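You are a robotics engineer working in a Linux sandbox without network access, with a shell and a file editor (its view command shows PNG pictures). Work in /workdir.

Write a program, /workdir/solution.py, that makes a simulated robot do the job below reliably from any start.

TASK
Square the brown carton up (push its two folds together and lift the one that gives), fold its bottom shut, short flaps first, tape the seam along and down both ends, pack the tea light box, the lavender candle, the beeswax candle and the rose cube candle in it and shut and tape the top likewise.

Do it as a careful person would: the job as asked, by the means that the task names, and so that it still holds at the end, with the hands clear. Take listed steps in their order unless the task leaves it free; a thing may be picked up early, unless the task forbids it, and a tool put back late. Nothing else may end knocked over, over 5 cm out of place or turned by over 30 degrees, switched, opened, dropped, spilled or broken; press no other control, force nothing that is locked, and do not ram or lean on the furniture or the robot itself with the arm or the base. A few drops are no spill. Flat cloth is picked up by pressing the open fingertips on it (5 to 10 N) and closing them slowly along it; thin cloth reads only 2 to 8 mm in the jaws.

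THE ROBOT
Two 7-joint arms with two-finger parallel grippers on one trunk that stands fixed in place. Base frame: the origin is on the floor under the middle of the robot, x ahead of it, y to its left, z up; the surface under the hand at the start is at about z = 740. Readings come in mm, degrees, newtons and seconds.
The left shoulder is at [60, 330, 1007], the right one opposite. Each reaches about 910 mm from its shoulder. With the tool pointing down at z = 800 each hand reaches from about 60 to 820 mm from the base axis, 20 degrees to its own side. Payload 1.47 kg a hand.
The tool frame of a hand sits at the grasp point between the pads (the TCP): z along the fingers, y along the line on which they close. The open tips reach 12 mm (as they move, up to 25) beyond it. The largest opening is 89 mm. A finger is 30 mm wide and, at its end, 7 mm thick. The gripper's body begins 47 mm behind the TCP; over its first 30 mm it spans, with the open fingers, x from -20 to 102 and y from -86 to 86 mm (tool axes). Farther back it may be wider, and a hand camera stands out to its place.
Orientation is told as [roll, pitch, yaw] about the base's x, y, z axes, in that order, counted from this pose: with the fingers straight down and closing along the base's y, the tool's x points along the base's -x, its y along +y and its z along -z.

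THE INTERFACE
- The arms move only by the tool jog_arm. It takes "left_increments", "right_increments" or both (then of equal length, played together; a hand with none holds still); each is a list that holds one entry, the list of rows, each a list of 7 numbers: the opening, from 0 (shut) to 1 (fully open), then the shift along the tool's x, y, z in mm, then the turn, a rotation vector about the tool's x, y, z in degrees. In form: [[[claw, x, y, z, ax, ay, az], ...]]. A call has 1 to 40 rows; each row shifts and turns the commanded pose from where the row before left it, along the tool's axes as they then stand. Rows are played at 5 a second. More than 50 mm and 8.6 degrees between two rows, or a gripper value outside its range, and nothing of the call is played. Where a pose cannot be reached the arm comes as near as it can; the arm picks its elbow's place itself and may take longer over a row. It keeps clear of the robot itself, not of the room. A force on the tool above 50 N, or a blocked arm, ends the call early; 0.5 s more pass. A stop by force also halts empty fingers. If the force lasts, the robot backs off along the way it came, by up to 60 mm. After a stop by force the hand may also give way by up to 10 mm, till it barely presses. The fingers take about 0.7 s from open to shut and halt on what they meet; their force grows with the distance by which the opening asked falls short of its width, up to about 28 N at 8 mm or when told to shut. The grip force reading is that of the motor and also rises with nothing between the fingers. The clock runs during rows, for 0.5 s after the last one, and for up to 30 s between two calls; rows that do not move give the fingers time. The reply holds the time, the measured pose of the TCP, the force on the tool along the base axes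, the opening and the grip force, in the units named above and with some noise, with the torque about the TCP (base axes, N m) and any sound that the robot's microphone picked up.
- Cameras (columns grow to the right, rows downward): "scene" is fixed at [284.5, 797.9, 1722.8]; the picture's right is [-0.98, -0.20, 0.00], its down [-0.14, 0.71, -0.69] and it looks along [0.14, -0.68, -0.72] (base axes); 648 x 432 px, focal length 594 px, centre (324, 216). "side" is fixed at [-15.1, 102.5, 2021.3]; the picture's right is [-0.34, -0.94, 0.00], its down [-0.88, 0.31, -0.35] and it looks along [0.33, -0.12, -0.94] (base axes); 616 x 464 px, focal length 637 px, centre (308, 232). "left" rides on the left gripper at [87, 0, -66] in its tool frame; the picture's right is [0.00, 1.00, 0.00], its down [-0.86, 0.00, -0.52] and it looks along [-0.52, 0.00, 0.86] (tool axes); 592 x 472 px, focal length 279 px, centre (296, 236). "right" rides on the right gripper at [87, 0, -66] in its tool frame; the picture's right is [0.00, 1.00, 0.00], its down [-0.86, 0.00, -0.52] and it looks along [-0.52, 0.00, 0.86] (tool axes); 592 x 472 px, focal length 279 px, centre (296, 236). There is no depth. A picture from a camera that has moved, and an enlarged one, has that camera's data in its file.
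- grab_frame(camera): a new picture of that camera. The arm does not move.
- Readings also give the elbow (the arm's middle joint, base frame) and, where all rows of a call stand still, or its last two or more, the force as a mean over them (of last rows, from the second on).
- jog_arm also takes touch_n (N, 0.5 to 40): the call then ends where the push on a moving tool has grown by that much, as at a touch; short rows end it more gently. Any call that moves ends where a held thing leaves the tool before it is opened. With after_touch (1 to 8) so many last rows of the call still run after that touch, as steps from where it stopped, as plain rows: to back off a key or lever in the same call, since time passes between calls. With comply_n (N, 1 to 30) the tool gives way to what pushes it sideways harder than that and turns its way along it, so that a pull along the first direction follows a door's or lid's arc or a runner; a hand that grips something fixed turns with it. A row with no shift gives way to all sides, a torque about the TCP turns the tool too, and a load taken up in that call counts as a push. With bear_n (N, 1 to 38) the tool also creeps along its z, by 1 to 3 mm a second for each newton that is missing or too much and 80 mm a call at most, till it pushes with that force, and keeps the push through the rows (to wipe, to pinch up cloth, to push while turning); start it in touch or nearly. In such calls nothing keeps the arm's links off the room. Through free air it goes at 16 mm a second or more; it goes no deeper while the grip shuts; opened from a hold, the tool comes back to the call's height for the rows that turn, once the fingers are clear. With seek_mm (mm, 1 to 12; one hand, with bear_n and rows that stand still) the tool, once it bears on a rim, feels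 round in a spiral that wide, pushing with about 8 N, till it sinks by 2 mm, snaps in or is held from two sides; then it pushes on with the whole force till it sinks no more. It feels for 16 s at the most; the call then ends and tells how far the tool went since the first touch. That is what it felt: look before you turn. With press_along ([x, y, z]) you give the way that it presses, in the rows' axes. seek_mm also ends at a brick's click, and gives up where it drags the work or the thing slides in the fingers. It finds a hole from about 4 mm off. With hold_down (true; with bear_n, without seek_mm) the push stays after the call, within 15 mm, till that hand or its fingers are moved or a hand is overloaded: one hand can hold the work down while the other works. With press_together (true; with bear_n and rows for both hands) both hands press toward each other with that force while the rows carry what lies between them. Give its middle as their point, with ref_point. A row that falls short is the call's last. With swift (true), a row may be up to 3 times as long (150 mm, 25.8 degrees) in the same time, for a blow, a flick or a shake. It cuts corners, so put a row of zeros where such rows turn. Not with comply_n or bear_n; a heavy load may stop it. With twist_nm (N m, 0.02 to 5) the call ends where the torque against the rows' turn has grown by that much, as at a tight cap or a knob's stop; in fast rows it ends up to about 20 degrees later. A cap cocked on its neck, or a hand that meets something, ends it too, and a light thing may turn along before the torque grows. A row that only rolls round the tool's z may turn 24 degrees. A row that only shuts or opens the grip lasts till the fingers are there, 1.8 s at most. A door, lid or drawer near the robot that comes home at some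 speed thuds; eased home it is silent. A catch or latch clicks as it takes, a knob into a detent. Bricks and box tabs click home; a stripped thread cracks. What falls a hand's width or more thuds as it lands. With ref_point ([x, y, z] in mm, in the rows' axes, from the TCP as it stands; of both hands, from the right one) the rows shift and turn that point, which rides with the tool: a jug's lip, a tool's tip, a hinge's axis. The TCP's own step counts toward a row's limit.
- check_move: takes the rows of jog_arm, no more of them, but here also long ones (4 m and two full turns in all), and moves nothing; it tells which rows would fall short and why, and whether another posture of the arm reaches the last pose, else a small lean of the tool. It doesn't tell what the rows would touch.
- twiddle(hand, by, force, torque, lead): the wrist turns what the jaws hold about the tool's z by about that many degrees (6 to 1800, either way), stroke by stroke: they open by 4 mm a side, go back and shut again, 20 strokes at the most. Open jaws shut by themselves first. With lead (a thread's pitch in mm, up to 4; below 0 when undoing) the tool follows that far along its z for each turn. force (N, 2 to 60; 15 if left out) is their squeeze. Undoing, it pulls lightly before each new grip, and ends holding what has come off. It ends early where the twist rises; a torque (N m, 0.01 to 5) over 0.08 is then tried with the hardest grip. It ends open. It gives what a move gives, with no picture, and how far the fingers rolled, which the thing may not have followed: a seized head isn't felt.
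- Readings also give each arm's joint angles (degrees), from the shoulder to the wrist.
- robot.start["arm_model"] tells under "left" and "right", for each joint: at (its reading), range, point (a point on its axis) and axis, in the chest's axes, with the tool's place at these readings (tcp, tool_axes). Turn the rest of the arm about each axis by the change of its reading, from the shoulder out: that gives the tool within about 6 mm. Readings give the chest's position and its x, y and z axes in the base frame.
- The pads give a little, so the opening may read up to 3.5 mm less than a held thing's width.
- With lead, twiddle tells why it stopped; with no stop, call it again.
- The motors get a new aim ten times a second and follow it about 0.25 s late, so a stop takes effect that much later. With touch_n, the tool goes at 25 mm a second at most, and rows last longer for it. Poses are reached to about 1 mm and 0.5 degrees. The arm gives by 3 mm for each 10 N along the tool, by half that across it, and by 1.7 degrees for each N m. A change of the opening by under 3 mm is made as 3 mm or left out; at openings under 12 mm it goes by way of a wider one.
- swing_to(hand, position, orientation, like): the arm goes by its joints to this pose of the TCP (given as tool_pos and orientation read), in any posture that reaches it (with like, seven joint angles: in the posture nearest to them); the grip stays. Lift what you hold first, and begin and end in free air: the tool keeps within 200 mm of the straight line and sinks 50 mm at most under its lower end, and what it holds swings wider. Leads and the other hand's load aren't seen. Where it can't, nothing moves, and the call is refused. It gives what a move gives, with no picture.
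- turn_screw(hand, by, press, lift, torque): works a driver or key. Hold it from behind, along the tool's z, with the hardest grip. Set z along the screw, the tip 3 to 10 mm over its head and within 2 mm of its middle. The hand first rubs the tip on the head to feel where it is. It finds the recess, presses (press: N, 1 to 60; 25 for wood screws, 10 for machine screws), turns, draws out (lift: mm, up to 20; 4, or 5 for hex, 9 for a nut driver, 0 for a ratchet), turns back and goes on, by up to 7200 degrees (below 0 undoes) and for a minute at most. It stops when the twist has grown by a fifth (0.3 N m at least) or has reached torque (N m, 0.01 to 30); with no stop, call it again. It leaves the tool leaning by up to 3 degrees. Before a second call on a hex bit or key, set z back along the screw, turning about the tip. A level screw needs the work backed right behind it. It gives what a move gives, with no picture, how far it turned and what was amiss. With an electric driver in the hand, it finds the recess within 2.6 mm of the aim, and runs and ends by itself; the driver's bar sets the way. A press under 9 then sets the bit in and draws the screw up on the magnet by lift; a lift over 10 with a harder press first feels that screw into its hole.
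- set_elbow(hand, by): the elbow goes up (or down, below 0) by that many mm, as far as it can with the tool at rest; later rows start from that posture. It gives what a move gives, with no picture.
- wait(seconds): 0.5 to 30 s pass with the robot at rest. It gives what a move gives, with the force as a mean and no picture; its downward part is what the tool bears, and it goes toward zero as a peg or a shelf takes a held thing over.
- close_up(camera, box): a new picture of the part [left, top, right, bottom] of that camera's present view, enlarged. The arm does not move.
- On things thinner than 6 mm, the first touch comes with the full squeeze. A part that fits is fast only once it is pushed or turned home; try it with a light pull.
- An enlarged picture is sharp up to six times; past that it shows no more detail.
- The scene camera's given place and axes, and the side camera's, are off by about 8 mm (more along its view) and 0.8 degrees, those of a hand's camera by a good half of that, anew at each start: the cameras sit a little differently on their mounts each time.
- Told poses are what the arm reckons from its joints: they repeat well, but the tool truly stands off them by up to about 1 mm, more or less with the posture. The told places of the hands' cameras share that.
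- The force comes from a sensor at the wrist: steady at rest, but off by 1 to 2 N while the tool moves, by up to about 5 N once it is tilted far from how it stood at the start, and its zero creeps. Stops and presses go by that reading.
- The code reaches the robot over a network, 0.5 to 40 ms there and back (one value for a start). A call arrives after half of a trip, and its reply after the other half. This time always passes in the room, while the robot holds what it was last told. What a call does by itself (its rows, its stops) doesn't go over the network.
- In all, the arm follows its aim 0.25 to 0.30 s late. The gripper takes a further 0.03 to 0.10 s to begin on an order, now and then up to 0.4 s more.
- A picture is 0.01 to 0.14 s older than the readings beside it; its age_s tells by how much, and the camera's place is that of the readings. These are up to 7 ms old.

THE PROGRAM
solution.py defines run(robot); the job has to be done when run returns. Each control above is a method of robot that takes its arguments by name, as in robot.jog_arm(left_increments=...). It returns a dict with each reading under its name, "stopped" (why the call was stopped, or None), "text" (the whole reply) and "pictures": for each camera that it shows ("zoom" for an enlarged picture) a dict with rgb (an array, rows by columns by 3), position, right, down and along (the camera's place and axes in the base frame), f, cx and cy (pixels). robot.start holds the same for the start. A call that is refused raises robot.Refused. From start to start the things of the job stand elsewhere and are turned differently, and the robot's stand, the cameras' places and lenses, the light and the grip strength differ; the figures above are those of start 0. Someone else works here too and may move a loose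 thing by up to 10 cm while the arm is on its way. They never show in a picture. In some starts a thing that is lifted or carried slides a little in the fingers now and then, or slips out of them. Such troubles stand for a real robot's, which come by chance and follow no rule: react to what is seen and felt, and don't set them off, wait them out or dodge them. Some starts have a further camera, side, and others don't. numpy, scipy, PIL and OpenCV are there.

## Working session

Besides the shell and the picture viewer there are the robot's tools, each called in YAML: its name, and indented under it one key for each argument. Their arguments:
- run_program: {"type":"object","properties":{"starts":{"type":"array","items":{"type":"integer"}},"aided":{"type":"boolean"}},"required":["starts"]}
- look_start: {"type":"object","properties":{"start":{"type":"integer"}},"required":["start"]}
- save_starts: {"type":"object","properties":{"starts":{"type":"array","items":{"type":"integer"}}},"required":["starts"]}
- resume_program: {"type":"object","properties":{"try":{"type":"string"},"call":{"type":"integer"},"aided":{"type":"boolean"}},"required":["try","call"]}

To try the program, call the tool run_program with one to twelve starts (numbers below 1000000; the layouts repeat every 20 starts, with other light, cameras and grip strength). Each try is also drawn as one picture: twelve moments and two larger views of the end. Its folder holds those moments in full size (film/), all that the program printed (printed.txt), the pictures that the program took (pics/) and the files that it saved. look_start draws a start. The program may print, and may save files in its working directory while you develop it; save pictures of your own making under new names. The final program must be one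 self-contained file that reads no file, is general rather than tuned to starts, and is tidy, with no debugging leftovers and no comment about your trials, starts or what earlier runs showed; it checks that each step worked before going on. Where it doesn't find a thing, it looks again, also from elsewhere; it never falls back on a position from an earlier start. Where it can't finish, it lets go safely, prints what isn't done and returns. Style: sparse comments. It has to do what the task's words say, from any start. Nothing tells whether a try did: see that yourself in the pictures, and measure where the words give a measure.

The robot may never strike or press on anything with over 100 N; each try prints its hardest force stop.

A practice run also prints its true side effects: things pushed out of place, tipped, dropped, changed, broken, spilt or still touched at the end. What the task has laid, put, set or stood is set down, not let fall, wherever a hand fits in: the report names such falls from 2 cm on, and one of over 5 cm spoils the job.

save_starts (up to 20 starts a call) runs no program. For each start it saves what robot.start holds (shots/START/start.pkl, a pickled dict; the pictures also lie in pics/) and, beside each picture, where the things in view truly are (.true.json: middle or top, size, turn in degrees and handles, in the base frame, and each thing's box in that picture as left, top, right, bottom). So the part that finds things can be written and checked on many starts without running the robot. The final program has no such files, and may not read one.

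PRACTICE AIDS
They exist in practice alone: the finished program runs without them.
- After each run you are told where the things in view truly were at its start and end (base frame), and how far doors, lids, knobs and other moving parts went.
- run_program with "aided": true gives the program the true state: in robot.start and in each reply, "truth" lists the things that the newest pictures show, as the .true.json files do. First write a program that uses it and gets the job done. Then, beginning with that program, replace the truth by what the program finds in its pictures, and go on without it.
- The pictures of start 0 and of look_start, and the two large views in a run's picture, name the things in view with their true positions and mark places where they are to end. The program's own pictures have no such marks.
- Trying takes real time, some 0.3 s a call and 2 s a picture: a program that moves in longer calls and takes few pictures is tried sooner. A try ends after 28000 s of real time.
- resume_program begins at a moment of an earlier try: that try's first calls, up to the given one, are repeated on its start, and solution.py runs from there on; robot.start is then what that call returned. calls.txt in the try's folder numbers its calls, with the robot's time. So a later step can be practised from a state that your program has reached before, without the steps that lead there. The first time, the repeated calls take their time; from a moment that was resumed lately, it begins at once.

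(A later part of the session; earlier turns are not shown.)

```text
truly, parts that move: brown carton left bottom flap turns from 90 (shut) to 0 (open) degrees: 0 at the start, 0 to 146.8 on the way, 89.6 at the end; brown carton front bottom flap turns from 90 (shut) to 0 (open) degrees: 0 at the start, 0 to 90.4 on the way, 90 at the end; brown carton left wall turns from 90 (shut) to 0 (open) degrees: 2 at the start, 2 to 134.4 on the way, 89.4 at the end; brown carton back bottom flap turns from 90 (shut) to 0 (open) degrees: 0 at the start, 0 to 90.4 on the way, 90 at the end; brown carton back wall turns from 90 (shut) to 0 (open) degrees: 178 at the start, 45.6 to 178 on the way, 90.6 at the end; brown carton left top flap turns from 90 (shut) to 0 (open) degrees: 0 at the start, 0 to 146.7 on the way, 91.1 at the end; brown carton front top flap turns from 90 (shut) to 0 (open) degrees: 0 at the start, -123 to 90.5 on the way, 90.4 at the end; brown carton back top flap turns from 90 (shut) to 0 (open) degrees: 0 at the start, -132.6 to 90.5 on the way, 90.4 at the end
The carton is packed and taped.

start 4003: the program ran to its end; ended at 814 s after 423 calls; force stops 0; side effects: none; picture: runs/074_start4003/film.png
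truly, at the start (base frame, mm): brown carton middle [444.0, -131.0, 742.0], turned -125.0 degrees; tea light box middle [454.0, 71.0, 758.0], turned -90.0 degrees; brown carton inside top [408.0, -105.0, 808.0], turned -125.0 degrees; lavender candle middle [244.0, 84.0, 760.0], turned -95.0 degrees; beeswax candle middle [578.0, 112.0, 757.0], turned 141.0 degrees; rose cube candle middle [561.0, 22.0, 758.0], turned 129.0 degrees; brown carton left top flap middle [526.0, -153.0, 748.0], turned to 0.0 degrees (shut 90.0, open 0.0); brown carton front top flap middle [512.0, -180.0, 742.0], turned to 0.0 degrees (shut 90.0, open 0.0); carton leaflet middle [747.0, -110.0, 873.0], turned -90.0 degrees; brown carton back top flap middle [437.0, -286.0, 750.0], turned to 0.0 degrees (shut 90.0, open 0.0); red tape gun middle [447.0, -393.0, 769.0], turned -1.0 degrees; brown carton left wall middle [461.0, -107.0, 748.0], turned to 2.0 degrees (shut 90.0, open 0.0); brown carton right top flap middle [416.0, -308.0, 744.0], turned to -0.0 degrees (shut 90.0, open 0.0); brown carton back wall middle [368.0, -237.0, 750.0], turned to 178.0 degrees (shut 90.0, open 0.0); brown carton right wall middle [351.0, -262.0, 744.0], turned to 2.0 degrees (shut 90.0, open 0.0); brown carton left bottom flap middle [396.0, -60.0, 748.0], turned to 0.0 degrees (shut 90.0, open 0.0)
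truly, at the end (base frame, mm): brown carton middle [464.0, -94.0, 742.0], turned -70.0 degrees; tea light box middle [516.0, 110.0, 758.0], turned -90.0 degrees; brown carton inside top [422.0, -109.0, 808.0], turned -70.0 degrees; lavender candle middle [244.0, 84.0, 760.0], turned -95.0 degrees; beeswax candle middle [583.0, 115.0, 757.0], turned 140.0 degrees; rose cube candle middle [421.0, 120.0, 758.0], turned 129.0 degrees; brown carton right bottom flap middle [423.0, -215.0, 808.0], turned to -0.0 degrees (shut 90.0, open 0.0); brown carton right wall middle [498.0, -187.0, 809.0], turned to 87.5 degrees (shut 90.0, open 0.0); brown carton back bottom flap middle [387.0, -127.0, 875.0], turned to 0.0 degrees (shut 90.0, open 0.0); red tape gun middle [494.0, -411.0, 769.0], turned -1.0 degrees; brown carton back wall middle [466.0, -99.0, 875.0], turned to 92.5 degrees (shut 90.0, open 0.0); brown carton right top flap middle [573.0, -159.0, 808.0], turned to 0.3 degrees (shut 90.0, open 0.0); brown carton back top flap middle [545.0, -70.0, 875.0], turned to -0.2 degrees (shut 90.0, open 0.0); brown wax sponge middle [468.0, -561.0, 747.0], turned 0.0 degrees; brown carton front bottom flap middle [385.0, -122.0, 742.0], turned to 0.0 degrees (shut 90.0, open 0.0); brown carton left top flap middle [507.0, 22.0, 809.0], turned to 0.0 degrees (shut 90.0, open 0.0)
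truly, parts that move: brown carton left top flap turns from 90 (shut) to 0 (open) degrees: 0 at the start, 0 to 0 on the way, 0 at the end; brown carton front top flap turns from 90 (shut) to 0 (open) degrees: 0 at the start, 0 to 0.6 on the way, 0.6 at the end; brown carton back top flap turns from 90 (shut) to 0 (open) degrees: 0 at the start, -0.2 to 0.1 on the way, -0.2 at the end; brown carton left wall turns from 90 (shut) to 0 (open) degrees: 2 at the start, 2 to 132.6 on the way, 87.5 at the end; brown carton right top flap turns from 90 (shut) to 0 (open) degrees: -0 at the start, -0 to 0.3 on the way, 0.3 at the end; brown carton back wall turns from 90 (shut) to 0 (open) degrees: 178 at the start, 47.4 to 178 on the way, 92.5 at the end; brown carton right wall turns from 90 (shut) to 0 (open) degrees: 2 at the start, 2 to 132.6 on the way, 87.5 at the end; brown carton left bottom flap turns from 90 (shut) to 0 (open) degrees: 0 at the start, 0 to 0 on the way, 0 at the end
Trouble: the fingers do not get round the tea
Trouble: fell short
Trouble: fell short
Trouble: fell short
Trouble: the fingers do not get round the tea
Trouble: the fingers do not get round the tea
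Trouble: the fingers do not get round the tea
Trouble: the fingers do not get round the tea
Trouble: the fingers do not get round the tea
Trouble: the fingers do not get round the tea
Not done: turn its bottom up; fold the bottom's short flaps; fold the bottom's long flaps; tape the bottom; turn it upright; open its top wide; pack the tea; pack the lavender; pack the beeswax; pack the rose; fold the top's short flaps; fold the top's long flaps; tape the top; put the tape gun back

start 4004: the program ran to its end; ended at 1059 s after 520 calls; force stops 0; side effects: none; picture: runs/074_start4004/film.png
truly, at the start (base frame, mm): brown carton middle [482.0, -59.0, 742.0], turned -95.0 degrees; tea light box middle [532.0, 170.0, 758.0], turned 4.0 degrees; brown carton inside top [437.0, -55.0, 808.0], turned -95.0 degrees; lavender candle middle [429.0, 108.0, 760.0], turned -58.0 degrees; beeswax candle middle [690.0, 52.0, 757.0], turned 45.0 degrees; rose cube candle middle [627.0, 178.0, 758.0], turned -107.0 degrees; brown carton back wall middle [471.0, -188.0, 750.0], turned to 178.0 degrees (shut 90.0, open 0.0); brown carton back bottom flap middle [388.0, -181.0, 750.0], turned to 0.0 degrees (shut 90.0, open 0.0); brown carton right wall middle [469.0, -218.0, 744.0], turned to 2.0 degrees (shut 90.0, open 0.0); brown carton right bottom flap middle [389.0, -212.0, 744.0], turned to -0.0 degrees (shut 90.0, open 0.0); brown carton front bottom flap middle [398.0, -52.0, 742.0], turned to 0.0 degrees (shut 90.0, open 0.0); brown carton back top flap middle [555.0, -195.0, 750.0], turned to 0.0 degrees (shut 90.0, open 0.0); brown carton left wall middle [484.0, -29.0, 748.0], turned to 2.0 degrees (shut 90.0, open 0.0); brown carton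 left bottom flap middle [404.0, -22.0, 748.0], turned to 0.0 degrees (shut 90.0, open 0.0); brown carton right top flap middle [548.0, -225.0, 744.0], turned to -0.0 degrees (shut 90.0, open 0.0); brown carton front top flap middle [565.0, -65.0, 742.0], turned to 0.0 degrees (shut 90.0, open 0.0)
truly, at the end (base frame, mm): brown carton middle [550.0, -102.0, 792.0], turned -70.0 degrees; tea light box middle [471.0, -60.0, 765.0], turned 20.0 degrees; brown carton inside top [487.0, -125.0, 748.0], turned -70.0 degrees; lavender candle middle [518.0, -119.0, 765.0], turned -38.0 degrees; beeswax candle middle [455.0, -134.0, 761.0], turned 67.0 degrees; rose cube candle middle [505.0, -186.0, 765.0], turned -69.0 degrees; brown carton right top flap middle [509.0, -186.0, 839.0], turned to 90.2 degrees (shut 90.0, open 0.0); brown carton back top flap middle [456.0, -138.0, 843.0], turned to 90.3 degrees (shut 90.0, open 0.0); brown carton right wall middle [521.0, -217.0, 792.0], turned to 89.4 degrees (shut 90.0, open 0.0); brown carton front top flap middle [519.0, -114.0, 843.0], turned to 90.4 degrees (shut 90.0, open 0.0); red tape gun middle [558.0, -381.0, 769.0], turned -5.0 degrees; brown carton back wall middle [425.0, -149.0, 792.0], turned to 90.6 degrees (shut 90.0, open 0.0); brown carton left top flap middle [466.0, -66.0, 839.0], turned to 90.2 degrees (shut 90.0, open 0.0); yellow wax sponge middle [460.0, -511.0, 747.0], turned 0.0 degrees; brown carton back bottom flap middle [456.0, -138.0, 742.0], turned to 90.0 degrees (shut 90.0, open 0.0); brown carton front bottom flap middle [519.0, -114.0, 742.0], turned to 90.0 degrees (shut 90.0, open 0.0)
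truly, parts that move: brown carton back wall turns from 90 (shut) to 0 (open) degrees: 178 at the start, 46 to 178 on the way, 90.6 at the end; brown carton back bottom flap turns from 90 (shut) to 0 (open) degrees: 0 at the start, 0 to 90.5 on the way, 90 at the end; brown carton right wall turns from 90 (shut) to 0 (open) degrees: 2 at the start, 2 to 134 on the way, 89.4 at the end; brown carton right bottom flap turns from 90 (shut) to 0 (open) degrees: -0 at the start, -0 to 149.2 on the way, 89.7 at the end; brown carton front bottom flap turns from 90 (shut) to 0 (open) degrees: 0 at the start, 0 to 90.5 on the way, 90 at the end; brown carton back top flap turns from 90 (shut) to 0 (open) degrees: 0 at the start, -131.9 to 90.4 on the way, 90.3 at the end; brown carton left wall turns from 90 (shut) to 0 (open) degrees: 2 at the start, 2 to 134 on the way, 89.4 at the end; brown carton left bottom flap turns from 90 (shut) to 0 (open) degrees: 0 at the start, 0 to 149.7 on the way, 89.7 at the end
The carton is packed and taped.

start 4005: the program ran to its end; ended at 1149 s after 568 calls; force stops 0; side effects: none; picture: runs/074_start4005/film.png
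truly, at the start (base frame, mm): brown carton middle [517.0, -190.0, 742.0], turned -94.0 degrees; tea light box middle [487.0, -12.0, 758.0], turned -153.0 degrees; brown carton inside top [472.0, -187.0, 808.0], turned -94.0 degrees; lavender candle middle [374.0, 1.0, 760.0], turned 62.0 degrees; beeswax candle middle [594.0, -8.0, 757.0], turned -69.0 degrees; rose cube candle middle [702.0, -23.0, 758.0], turned 12.0 degrees; brown carton back bottom flap middle [424.0, -313.0, 750.0], turned to 0.0 degrees (shut 90.0, open 0.0); brown carton front bottom flap middle [433.0, -184.0, 742.0], turned to 0.0 degrees (shut 90.0, open 0.0); brown carton left bottom flap middle [439.0, -154.0, 748.0], turned to 0.0 degrees (shut 90.0, open 0.0); brown carton back wall middle [508.0, -319.0, 750.0], turned to 178.0 degrees (shut 90.0, open 0.0); brown carton left wall middle [519.0, -160.0, 748.0], turned to 2.0 degrees (shut 90.0, open 0.0); brown carton back top flap middle [591.0, -325.0, 750.0], turned to 0.0 degrees (shut 90.0, open 0.0); brown carton left top flap middle [598.0, -165.0, 748.0], turned to 0.0 degrees (shut 90.0, open 0.0); brown carton front top flap middle [600.0, -195.0, 742.0], turned to 0.0 degrees (shut 90.0, open 0.0); red tape gun middle [477.0, -537.0, 769.0], turned -4.0 degrees
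truly, at the end (base frame, mm): brown carton middle [548.0, -104.0, 792.0], turned -71.0 degrees; tea light box middle [516.0, -190.0, 765.0], turned -161.0 degrees; brown carton inside top [485.0, -126.0, 748.0], turned -71.0 degrees; lavender candle middle [514.0, -116.0, 763.0], turned 82.0 degrees; beeswax candle middle [457.0, -144.0, 761.0], turned 98.0 degrees; rose cube candle middle [460.0, -72.0, 765.0], turned 19.0 degrees; brown carton right top flap middle [506.0, -188.0, 839.0], turned to 90.4 degrees (shut 90.0, open 0.0); brown carton right wall middle [517.0, -219.0, 792.0], turned to 88.9 degrees (shut 90.0, open 0.0); brown carton back top flap middle [454.0, -140.0, 843.0], turned to 90.4 degrees (shut 90.0, open 0.0); brown carton front top flap middle [517.0, -115.0, 843.0], turned to 90.4 degrees (shut 90.0, open 0.0); brown carton back wall middle [423.0, -150.0, 792.0], turned to 91.1 degrees (shut 90.0, open 0.0); brown carton left top flap middle [465.0, -67.0, 839.0], turned to 90.5 degrees (shut 90.0, open 0.0); red tape gun middle [477.0, -537.0, 769.0], turned -4.0 degrees; brown carton back bottom flap middle [454.0, -140.0, 742.0], turned to 90.0 degrees (shut 90.0, open 0.0); brown carton front bottom flap middle [517.0, -115.0, 742.0], turned to 90.0 degrees (shut 90.0, open 0.0); brown carton left wall middle [454.0, -36.0, 792.0], turned to 88.9 degrees (shut 90.0, open 0.0)
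truly, parts that move: brown carton back bottom flap turns from 90 (shut) to 0 (open) degrees: 0 at the start, 0 to 90.4 on the way, 90 at the end; brown carton front bottom flap turns from 90 (shut) to 0 (open) degrees: 0 at the start, 0 to 90.4 on the way, 90 at the end; brown carton left bottom flap turns from 90 (shut) to 0 (open) degrees: 0 at the start, 0 to 149.7 on the way, 89.6 at the end; brown carton back wall turns from 90 (shut) to 0 (open) degrees: 178 at the start, 48.3 to 178 on the way, 91.1 at the end; brown carton left wall turns from 90 (shut) to 0 (open) degrees: 2 at the start, 2 to 131.7 on the way, 88.9 at the end; brown carton back top flap turns from 90 (shut) to 0 (open) degrees: 0 at the start, -133 to 90.4 on the way, 90.4 at the end; brown carton left top flap turns from 90 (shut) to 0 (open) degrees: 0 at the start, -0.8 to 146.5 on the way, 90.5 at the end; brown carton front top flap turns from 90 (shut) to 0 (open) degrees: 0 at the start, -122.7 to 90.4 on the way, 90.4 at the end
The carton is packed and taped.

start 4006: the program ran to its end; ended at 1355 s after 630 calls; force stops 0; side effects: none; picture: runs/074_start4006/film.png
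truly, at the start (base frame, mm): brown carton middle [330.0, -114.0, 742.0], turned -85.0 degrees; tea light box middle [443.0, 47.0, 758.0], turned -167.0 degrees; brown carton inside top [285.0, -118.0, 808.0], turned -85.0 degrees; lavender candle middle [270.0, 39.0, 760.0], turned 175.0 degrees; beeswax candle middle [555.0, 98.0, 757.0], turned 172.0 degrees; rose cube candle middle [506.0, -78.0, 758.0], turned 165.0 degrees; brown carton back top flap middle [424.0, -237.0, 750.0], turned to 0.0 degrees (shut 90.0, open 0.0); brown carton back wall middle [340.0, -243.0, 750.0], turned to 178.0 degrees (shut 90.0, open 0.0); brown carton front top flap middle [413.0, -107.0, 742.0], turned to 0.0 degrees (shut 90.0, open 0.0); brown carton left top flap middle [407.0, -78.0, 748.0], turned to 0.0 degrees (shut 90.0, open 0.0); brown carton left wall middle [327.0, -84.0, 748.0], turned to 2.0 degrees (shut 90.0, open 0.0); room door lever middle [813.0, 362.0, 1021.0], turned to -0.0 degrees (shut 0.0, open 40.0); brown carton back bottom flap middle [256.0, -250.0, 750.0], turned to 0.0 degrees (shut 90.0, open 0.0); carton leaflet middle [739.0, -225.0, 873.0], turned -90.0 degrees; red tape gun middle [404.0, -475.0, 769.0], turned 0.0 degrees; brown carton front bottom flap middle [246.0, -121.0, 742.0], turned to 0.0 degrees (shut 90.0, open 0.0)
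truly, at the end (base frame, mm): brown carton middle [527.0, -133.0, 792.0], turned -70.0 degrees; tea light box middle [448.0, -91.0, 765.0], turned -160.0 degrees; brown carton inside top [465.0, -156.0, 748.0], turned -70.0 degrees; lavender candle middle [494.0, -149.0, 764.0], turned -168.0 degrees; beeswax candle middle [433.0, -162.0, 761.0], turned -167.0 degrees; rose cube candle middle [482.0, -217.0, 765.0], turned -159.0 degrees; brown carton right top flap middle [486.0, -217.0, 840.0], turned to 88.5 degrees (shut 90.0, open 0.0); brown carton back top flap middle [419.0, -174.0, 871.0], turned to 33.3 degrees (shut 90.0, open 0.0); brown carton front top flap middle [509.0, -140.0, 870.0], turned to 35.4 degrees (shut 90.0, open 0.0); brown carton right wall middle [498.0, -248.0, 792.0], turned to 89.2 degrees (shut 90.0, open 0.0); brown carton back wall middle [402.0, -181.0, 792.0], turned to 90.8 degrees (shut 90.0, open 0.0); brown carton left top flap middle [443.0, -97.0, 840.0], turned to 88.5 degrees (shut 90.0, open 0.0); brown carton right bottom flap middle [486.0, -217.0, 745.0], turned to 89.7 degrees (shut 90.0, open 0.0); brown carton back bottom flap middle [433.0, -169.0, 742.0], turned to 90.1 degrees (shut 90.0, open 0.0); red tape gun middle [391.0, -552.0, 774.0], turned -1.0 degrees; brown carton front bottom flap middle [496.0, -145.0, 742.0], turned to 90.1 degrees (shut 90.0, open 0.0)
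truly, parts that move: brown carton back top flap turns from 90 (shut) to 0 (open) degrees: 0 at the start, -131.2 to 86.6 on the way, 33.3 at the end; brown carton back wall turns from 90 (shut) to 0 (open) degrees: 178 at the start, 47.6 to 178 on the way, 90.8 at the end; brown carton front top flap turns from 90 (shut) to 0 (open) degrees: 0 at the start, -123.5 to 85.9 on the way, 35.4 at the end; brown carton left top flap turns from 90 (shut) to 0 (open) degrees: 0 at the start, 0 to 146.6 on the way, 88.5 at the end; brown carton left wall turns from 90 (shut) to 0 (open) degrees: 2 at the start, 2 to 132.4 on the way, 89.2 at the end; room door lever turns from 0 (shut) to 40 (open) degrees: -0 at the start, -0 to -0 on the way, -0 at the end; brown carton back bottom flap turns from 90 (shut) to 0 (open) degrees: 0 at the start, 0 to 90.4 on the way, 90.1 at the end; brown carton front bottom flap turns from 90 (shut) to 0 (open) degrees: 0 at the start, 0 to 90.4 on the way, 90.1 at the end
Trouble: the gun has slipped out of the fingers
Trouble: the fingers do not get round the gun
Trouble: the fingers do not get round the gun
Trouble: the fingers do not get round the gun
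Trouble: the fingers do not get round the gun
Trouble: the fingers do not get round the gun
Not done: tape the top; put the tape gun back

start 4007: the program ran to its end; ended at 1087 s after 530 calls; force stops 0; side effects: none; picture: runs/074_start4007/film.png
truly, at the start (base frame, mm): brown carton middle [519.0, -118.0, 742.0], turned -94.0 degrees; tea light box middle [626.0, 74.0, 758.0], turned 121.0 degrees; brown carton inside top [475.0, -115.0, 808.0], turned -94.0 degrees; lavender candle middle [454.0, 106.0, 760.0], turned -95.0 degrees; beeswax candle middle [763.0, 72.0, 757.0], turned -5.0 degrees; rose cube candle middle [744.0, -42.0, 758.0], turned -69.0 degrees; brown carton back top flap middle [593.0, -254.0, 750.0], turned to 0.0 degrees (shut 90.0, open 0.0); brown carton back wall middle [509.0, -248.0, 750.0], turned to 178.0 degrees (shut 90.0, open 0.0); red tape gun middle [587.0, -441.0, 769.0], turned 2.0 degrees; brown carton back bottom flap middle [426.0, -241.0, 750.0], turned to 0.0 degrees (shut 90.0, open 0.0); brown carton front top flap middle [603.0, -125.0, 742.0], turned to 0.0 degrees (shut 90.0, open 0.0); brown carton left top flap middle [601.0, -94.0, 748.0], turned to 0.0 degrees (shut 90.0, open 0.0); brown carton left wall middle [522.0, -88.0, 748.0], turned to 2.0 degrees (shut 90.0, open 0.0); brown carton front bottom flap middle [436.0, -112.0, 742.0], turned to 0.0 degrees (shut 90.0, open 0.0); brown carton left bottom flap middle [442.0, -82.0, 748.0], turned to 0.0 degrees (shut 90.0, open 0.0); brown wax sponge middle [618.0, -561.0, 747.0], turned 0.0 degrees
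truly, at the end (base frame, mm): brown carton middle [548.0, -104.0, 792.0], turned -71.0 degrees; tea light box middle [470.0, -60.0, 765.0], turned -161.0 degrees; brown carton inside top [485.0, -126.0, 748.0], turned -71.0 degrees; lavender candle middle [516.0, -119.0, 763.0], turned -77.0 degrees; beeswax candle middle [452.0, -134.0, 761.0], turned 16.0 degrees; rose cube candle middle [500.0, -187.0, 765.0], turned -71.0 degrees; brown carton right top flap middle [506.0, -187.0, 839.0], turned to 90.3 degrees (shut 90.0, open 0.0); brown carton right wall middle [517.0, -218.0, 792.0], turned to 88.9 degrees (shut 90.0, open 0.0); brown carton back top flap middle [454.0, -139.0, 843.0], turned to 90.4 degrees (shut 90.0, open 0.0); brown carton front top flap middle [517.0, -115.0, 843.0], turned to 90.4 degrees (shut 90.0, open 0.0); brown carton back wall middle [423.0, -150.0, 792.0], turned to 91.1 degrees (shut 90.0, open 0.0); red tape gun middle [585.0, -443.0, 769.0], turned 2.0 degrees; brown carton left top flap middle [465.0, -66.0, 839.0], turned to 90.3 degrees (shut 90.0, open 0.0); brown carton back bottom flap middle [454.0, -139.0, 742.0], turned to 90.0 degrees (shut 90.0, open 0.0); brown carton front bottom flap middle [517.0, -115.0, 742.0], turned to 90.0 degrees (shut 90.0, open 0.0); yellow wax sponge middle [460.0, -561.0, 747.0], turned 0.0 degrees
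truly, parts that move: brown carton back top flap turns from 90 (shut) to 0 (open) degrees: 0 at the start, -132.2 to 90.4 on the way, 90.4 at the end; brown carton back wall turns from 90 (shut) to 0 (open) degrees: 178 at the start, 45.9 to 178 on the way, 91.1 at the end; brown carton back bottom flap turns from 90 (shut) to 0 (open) degrees: 0 at the start, 0 to 90.4 on the way, 90 at the end; brown carton front top flap turns from 90 (shut) to 0 (open) degrees: 0 at the start, -122.4 to 90.4 on the way, 90.4 at the end; brown carton left top flap turns from 90 (shut) to 0 (open) degrees: 0 at the start, 0 to 146.6 on the way, 90.3 at the end; brown carton left wall turns from 90 (shut) to 0 (open) degrees: 2 at the start, 2 to 134.1 on the way, 88.9 at the end; brown carton front bottom flap turns from 90 (shut) to 0 (open) degrees: 0 at the start, 0 to 90.5 on the way, 90 at the end; brown carton left bottom flap turns from 90 (shut) to 0 (open) degrees: 0 at the start, 0 to 149.8 on the way, 89.7 at the end
Trouble: out of the arms' reach
The carton is packed and taped.

start 4008: the program ran to its end; ended at 1064 s after 529 calls; force stops 0; side effects: none; picture: runs/074_start4008/film.png
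truly, at the start (base frame, mm): brown carton middle [420.0, -135.0, 742.0], turned -90.0 degrees; tea light box middle [599.0, -99.0, 758.0], turned 16.0 degrees; brown carton inside top [375.0, -135.0, 808.0], turned -90.0 degrees; lavender candle middle [303.0, 41.0, 760.0], turned 29.0 degrees; beeswax candle middle [561.0, 98.0, 757.0], turned 33.0 degrees; rose cube candle middle [458.0, 12.0, 758.0], turned 17.0 degrees; brown carton back wall middle [420.0, -265.0, 750.0], turned to 178.0 degrees (shut 90.0, open 0.0); brown carton back bottom flap middle [336.0, -265.0, 750.0], turned to 0.0 degrees (shut 90.0, open 0.0); brown carton right wall middle [420.0, -295.0, 744.0], turned to 2.0 degrees (shut 90.0, open 0.0); brown carton back top flap middle [504.0, -265.0, 750.0], turned to 0.0 degrees (shut 90.0, open 0.0); brown carton right bottom flap middle [340.0, -295.0, 744.0], turned to -0.0 degrees (shut 90.0, open 0.0); brown carton left wall middle [420.0, -105.0, 748.0], turned to 2.0 degrees (shut 90.0, open 0.0); brown carton right top flap middle [500.0, -295.0, 744.0], turned to -0.0 degrees (shut 90.0, open 0.0); brown carton front bottom flap middle [336.0, -135.0, 742.0], turned to 0.0 degrees (shut 90.0, open 0.0); brown carton left bottom flap middle [340.0, -105.0, 748.0], turned to 0.0 degrees (shut 90.0, open 0.0); brown carton front top flap middle [504.0, -135.0, 742.0], turned to 0.0 degrees (shut 90.0, open 0.0)
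truly, at the end (base frame, mm): brown carton middle [541.0, -122.0, 792.0], turned -70.0 degrees; tea light box middle [510.0, -206.0, 765.0], turned 20.0 degrees; brown carton inside top [478.0, -145.0, 748.0], turned -70.0 degrees; lavender candle middle [507.0, -132.0, 763.0], turned 47.0 degrees; beeswax candle middle [449.0, -162.0, 761.0], turned 52.0 degrees; rose cube candle middle [454.0, -88.0, 765.0], turned 109.0 degrees; brown carton right top flap middle [500.0, -205.0, 839.0], turned to 91.1 degrees (shut 90.0, open 0.0); brown carton back top flap middle [447.0, -157.0, 843.0], turned to 90.4 degrees (shut 90.0, open 0.0); brown carton right wall middle [511.0, -236.0, 792.0], turned to 89.5 degrees (shut 90.0, open 0.0); brown carton front top flap middle [510.0, -133.0, 843.0], turned to 90.4 degrees (shut 90.0, open 0.0); brown carton back wall middle [416.0, -168.0, 792.0], turned to 90.5 degrees (shut 90.0, open 0.0); red tape gun middle [453.0, -474.0, 769.0], turned 0.0 degrees; brown carton left top flap middle [457.0, -85.0, 838.0], turned to 91.2 degrees (shut 90.0, open 0.0); brown carton back bottom flap middle [447.0, -157.0, 742.0], turned to 90.0 degrees (shut 90.0, open 0.0); brown carton front bottom flap middle [510.0, -133.0, 742.0], turned to 90.0 degrees (shut 90.0, open 0.0); brown carton left wall middle [446.0, -54.0, 792.0], turned to 89.5 degrees (shut 90.0, open 0.0)
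truly, parts that move: brown carton back wall turns from 90 (shut) to 0 (open) degrees: 178 at the start, 46.5 to 178 on the way, 90.5 at the end; brown carton back bottom flap turns from 90 (shut) to 0 (open) degrees: 0 at the start, 0 to 90.4 on the way, 90 at the end; brown carton right wall turns from 90 (shut) to 0 (open) degrees: 2 at the start, 2 to 133.5 on the way, 89.5 at the end; brown carton back top flap turns from 90 (shut) to 0 (open) degrees: 0 at the start, -133.2 to 90.5 on the way, 90.4 at the end; brown carton right bottom flap turns from 90 (shut) to 0 (open) degrees: -0 at the start, -0 to 149.5 on the way, 89.7 at the end; brown carton left wall turns from 90 (shut) to 0 (open) degrees: 2 at the start, 2 to 133.5 on the way, 89.5 at the end; brown carton right top flap turns from 90 (shut) to 0 (open) degrees: -0 at the start, -0 to 146.6 on the way, 91.1 at the end; brown carton front bottom flap turns from 90 (shut) to 0 (open) degrees: 0 at the start, 0 to 90.4 on the way, 90 at the end
The carton is packed and taped.

start 4009: the program ran to its end; ended at 1087 s after 540 calls; force stops 0; side effects: none; picture: runs/074_start4009/film.png
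truly, at the start (base frame, mm): brown carton middle [490.0, -67.0, 742.0], turned -82.0 degrees; tea light box middle [446.0, 109.0, 758.0], turned -87.0 degrees; brown carton inside top [446.0, -73.0, 808.0], turned -82.0 degrees; lavender candle middle [632.0, -34.0, 760.0], turned -123.0 degrees; beeswax candle middle [361.0, 113.0, 757.0], turned -91.0 degrees; rose cube candle middle [675.0, 54.0, 758.0], turned -171.0 degrees; brown carton back bottom flap middle [426.0, -207.0, 750.0], turned to 0.0 degrees (shut 90.0, open 0.0); brown carton back wall middle [509.0, -196.0, 750.0], turned to 178.0 degrees (shut 90.0, open 0.0); brown carton right bottom flap middle [434.0, -237.0, 744.0], turned to -0.0 degrees (shut 90.0, open 0.0); brown carton front bottom flap middle [408.0, -79.0, 742.0], turned to 0.0 degrees (shut 90.0, open 0.0); brown carton right wall middle [513.0, -226.0, 744.0], turned to 2.0 degrees (shut 90.0, open 0.0); brown carton left bottom flap middle [407.0, -48.0, 748.0], turned to 0.0 degrees (shut 90.0, open 0.0); brown carton left wall middle [486.0, -37.0, 748.0], turned to 2.0 degrees (shut 90.0, open 0.0); brown carton back top flap middle [592.0, -184.0, 750.0], turned to 0.0 degrees (shut 90.0, open 0.0); brown carton right top flap middle [592.0, -214.0, 744.0], turned to -0.0 degrees (shut 90.0, open 0.0); brown carton front top flap middle [573.0, -55.0, 742.0], turned to 0.0 degrees (shut 90.0, open 0.0)
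truly, at the end (base frame, mm): brown carton middle [529.0, -133.0, 792.0], turned -70.0 degrees; tea light box middle [451.0, -89.0, 765.0], turned -160.0 degrees; lavender candle middle [496.0, -148.0, 764.0], turned -99.0 degrees; beeswax candle middle [432.0, -165.0, 761.0], turned -70.0 degrees; rose cube candle middle [480.0, -217.0, 765.0], turned -160.0 degrees; brown carton right top flap middle [487.0, -216.0, 838.0], turned to 92.2 degrees (shut 90.0, open 0.0); brown carton back top flap middle [434.0, -168.0, 843.0], turned to 90.5 degrees (shut 90.0, open 0.0); brown carton right wall middle [498.0, -247.0, 792.0], turned to 89.6 degrees (shut 90.0, open 0.0); brown carton front top flap middle [497.0, -145.0, 843.0], turned to 90.5 degrees (shut 90.0, open 0.0); red tape gun middle [479.0, -437.0, 769.0], turned -6.0 degrees; brown carton back wall middle [403.0, -179.0, 792.0], turned to 90.4 degrees (shut 90.0, open 0.0); brown carton left top flap middle [444.0, -96.0, 838.0], turned to 92.3 degrees (shut 90.0, open 0.0); brown carton back bottom flap middle [434.0, -168.0, 742.0], turned to 90.0 degrees (shut 90.0, open 0.0); brown carton front bottom flap middle [497.0, -145.0, 742.0], turned to 90.0 degrees (shut 90.0, open 0.0); brown carton left wall middle [433.0, -65.0, 792.0], turned to 89.6 degrees (shut 90.0, open 0.0); yellow wax sponge middle [410.0, -561.0, 747.0], turned 0.0 degrees
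truly, parts that move: brown carton back bottom flap turns from 90 (shut) to 0 (open) degrees: 0 at the start, 0 to 90.4 on the way, 90 at the end; brown carton back wall turns from 90 (shut) to 0 (open) degrees: 178 at the start, 45.2 to 178 on the way, 90.4 at the end; brown carton right bottom flap turns from 90 (shut) to 0 (open) degrees: -0 at the start, -0 to 149 on the way, 89.7 at the end; brown carton front bottom flap turns from 90 (shut) to 0 (open) degrees: 0 at the start, 0 to 90.5 on the way, 90 at the end; brown carton right wall turns from 90 (shut) to 0 (open) degrees: 2 at the start, 2 to 134.8 on the way, 89.6 at the end; brown carton left bottom flap turns from 90 (shut) to 0 (open) degrees: 0 at the start, 0 to 148.9 on the way, 89.7 at the end; brown carton left wall turns from 90 (shut) to 0 (open) degrees: 2 at the start, 2 to 134.8 on the way, 89.6 at the end; brown carton back top flap turns from 90 (shut) to 0 (open) degrees: 0 at the start, -132.4 to 90.6 on the way, 90.5 at the end
The carton is packed and taped.
```

```bash
cd /workdir && ls && wc -l src/*.py
```

```text
__pycache__
armgap.py
build.py
col.py
dims.py
drops.py
dry.sh
ed.py
fake.py
fault.py
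fitk.py
flip.py
gt.py
gunfall.py
ikfit.py
jl.py
kin.py
lay
lay.py
mkstate.py
mont.py
old
p.sh
pics
q.sh
reach.py
rect.py
runs
scan1.py
scan2.py
scan3.py
scan4.py
scan5.py
scan6.py
scan7.py
scan8.py
shots
sj.py
slot.py
solution.py
src
src_v1
src_v2
src_v3
src_v4
src_v5
src_v6
src_v7
start0
sweep.py
t.py
t2.py
t_ik.py
tmap.py
tools.py
tv.py
v
vis.py
   360 src/10_core.py
   203 src/20_things.py
   365 src/25_eyes.py
   366 src/30_bench.py
   745 src/40_job.py
    96 src/80_dev.py
  2135 total
```

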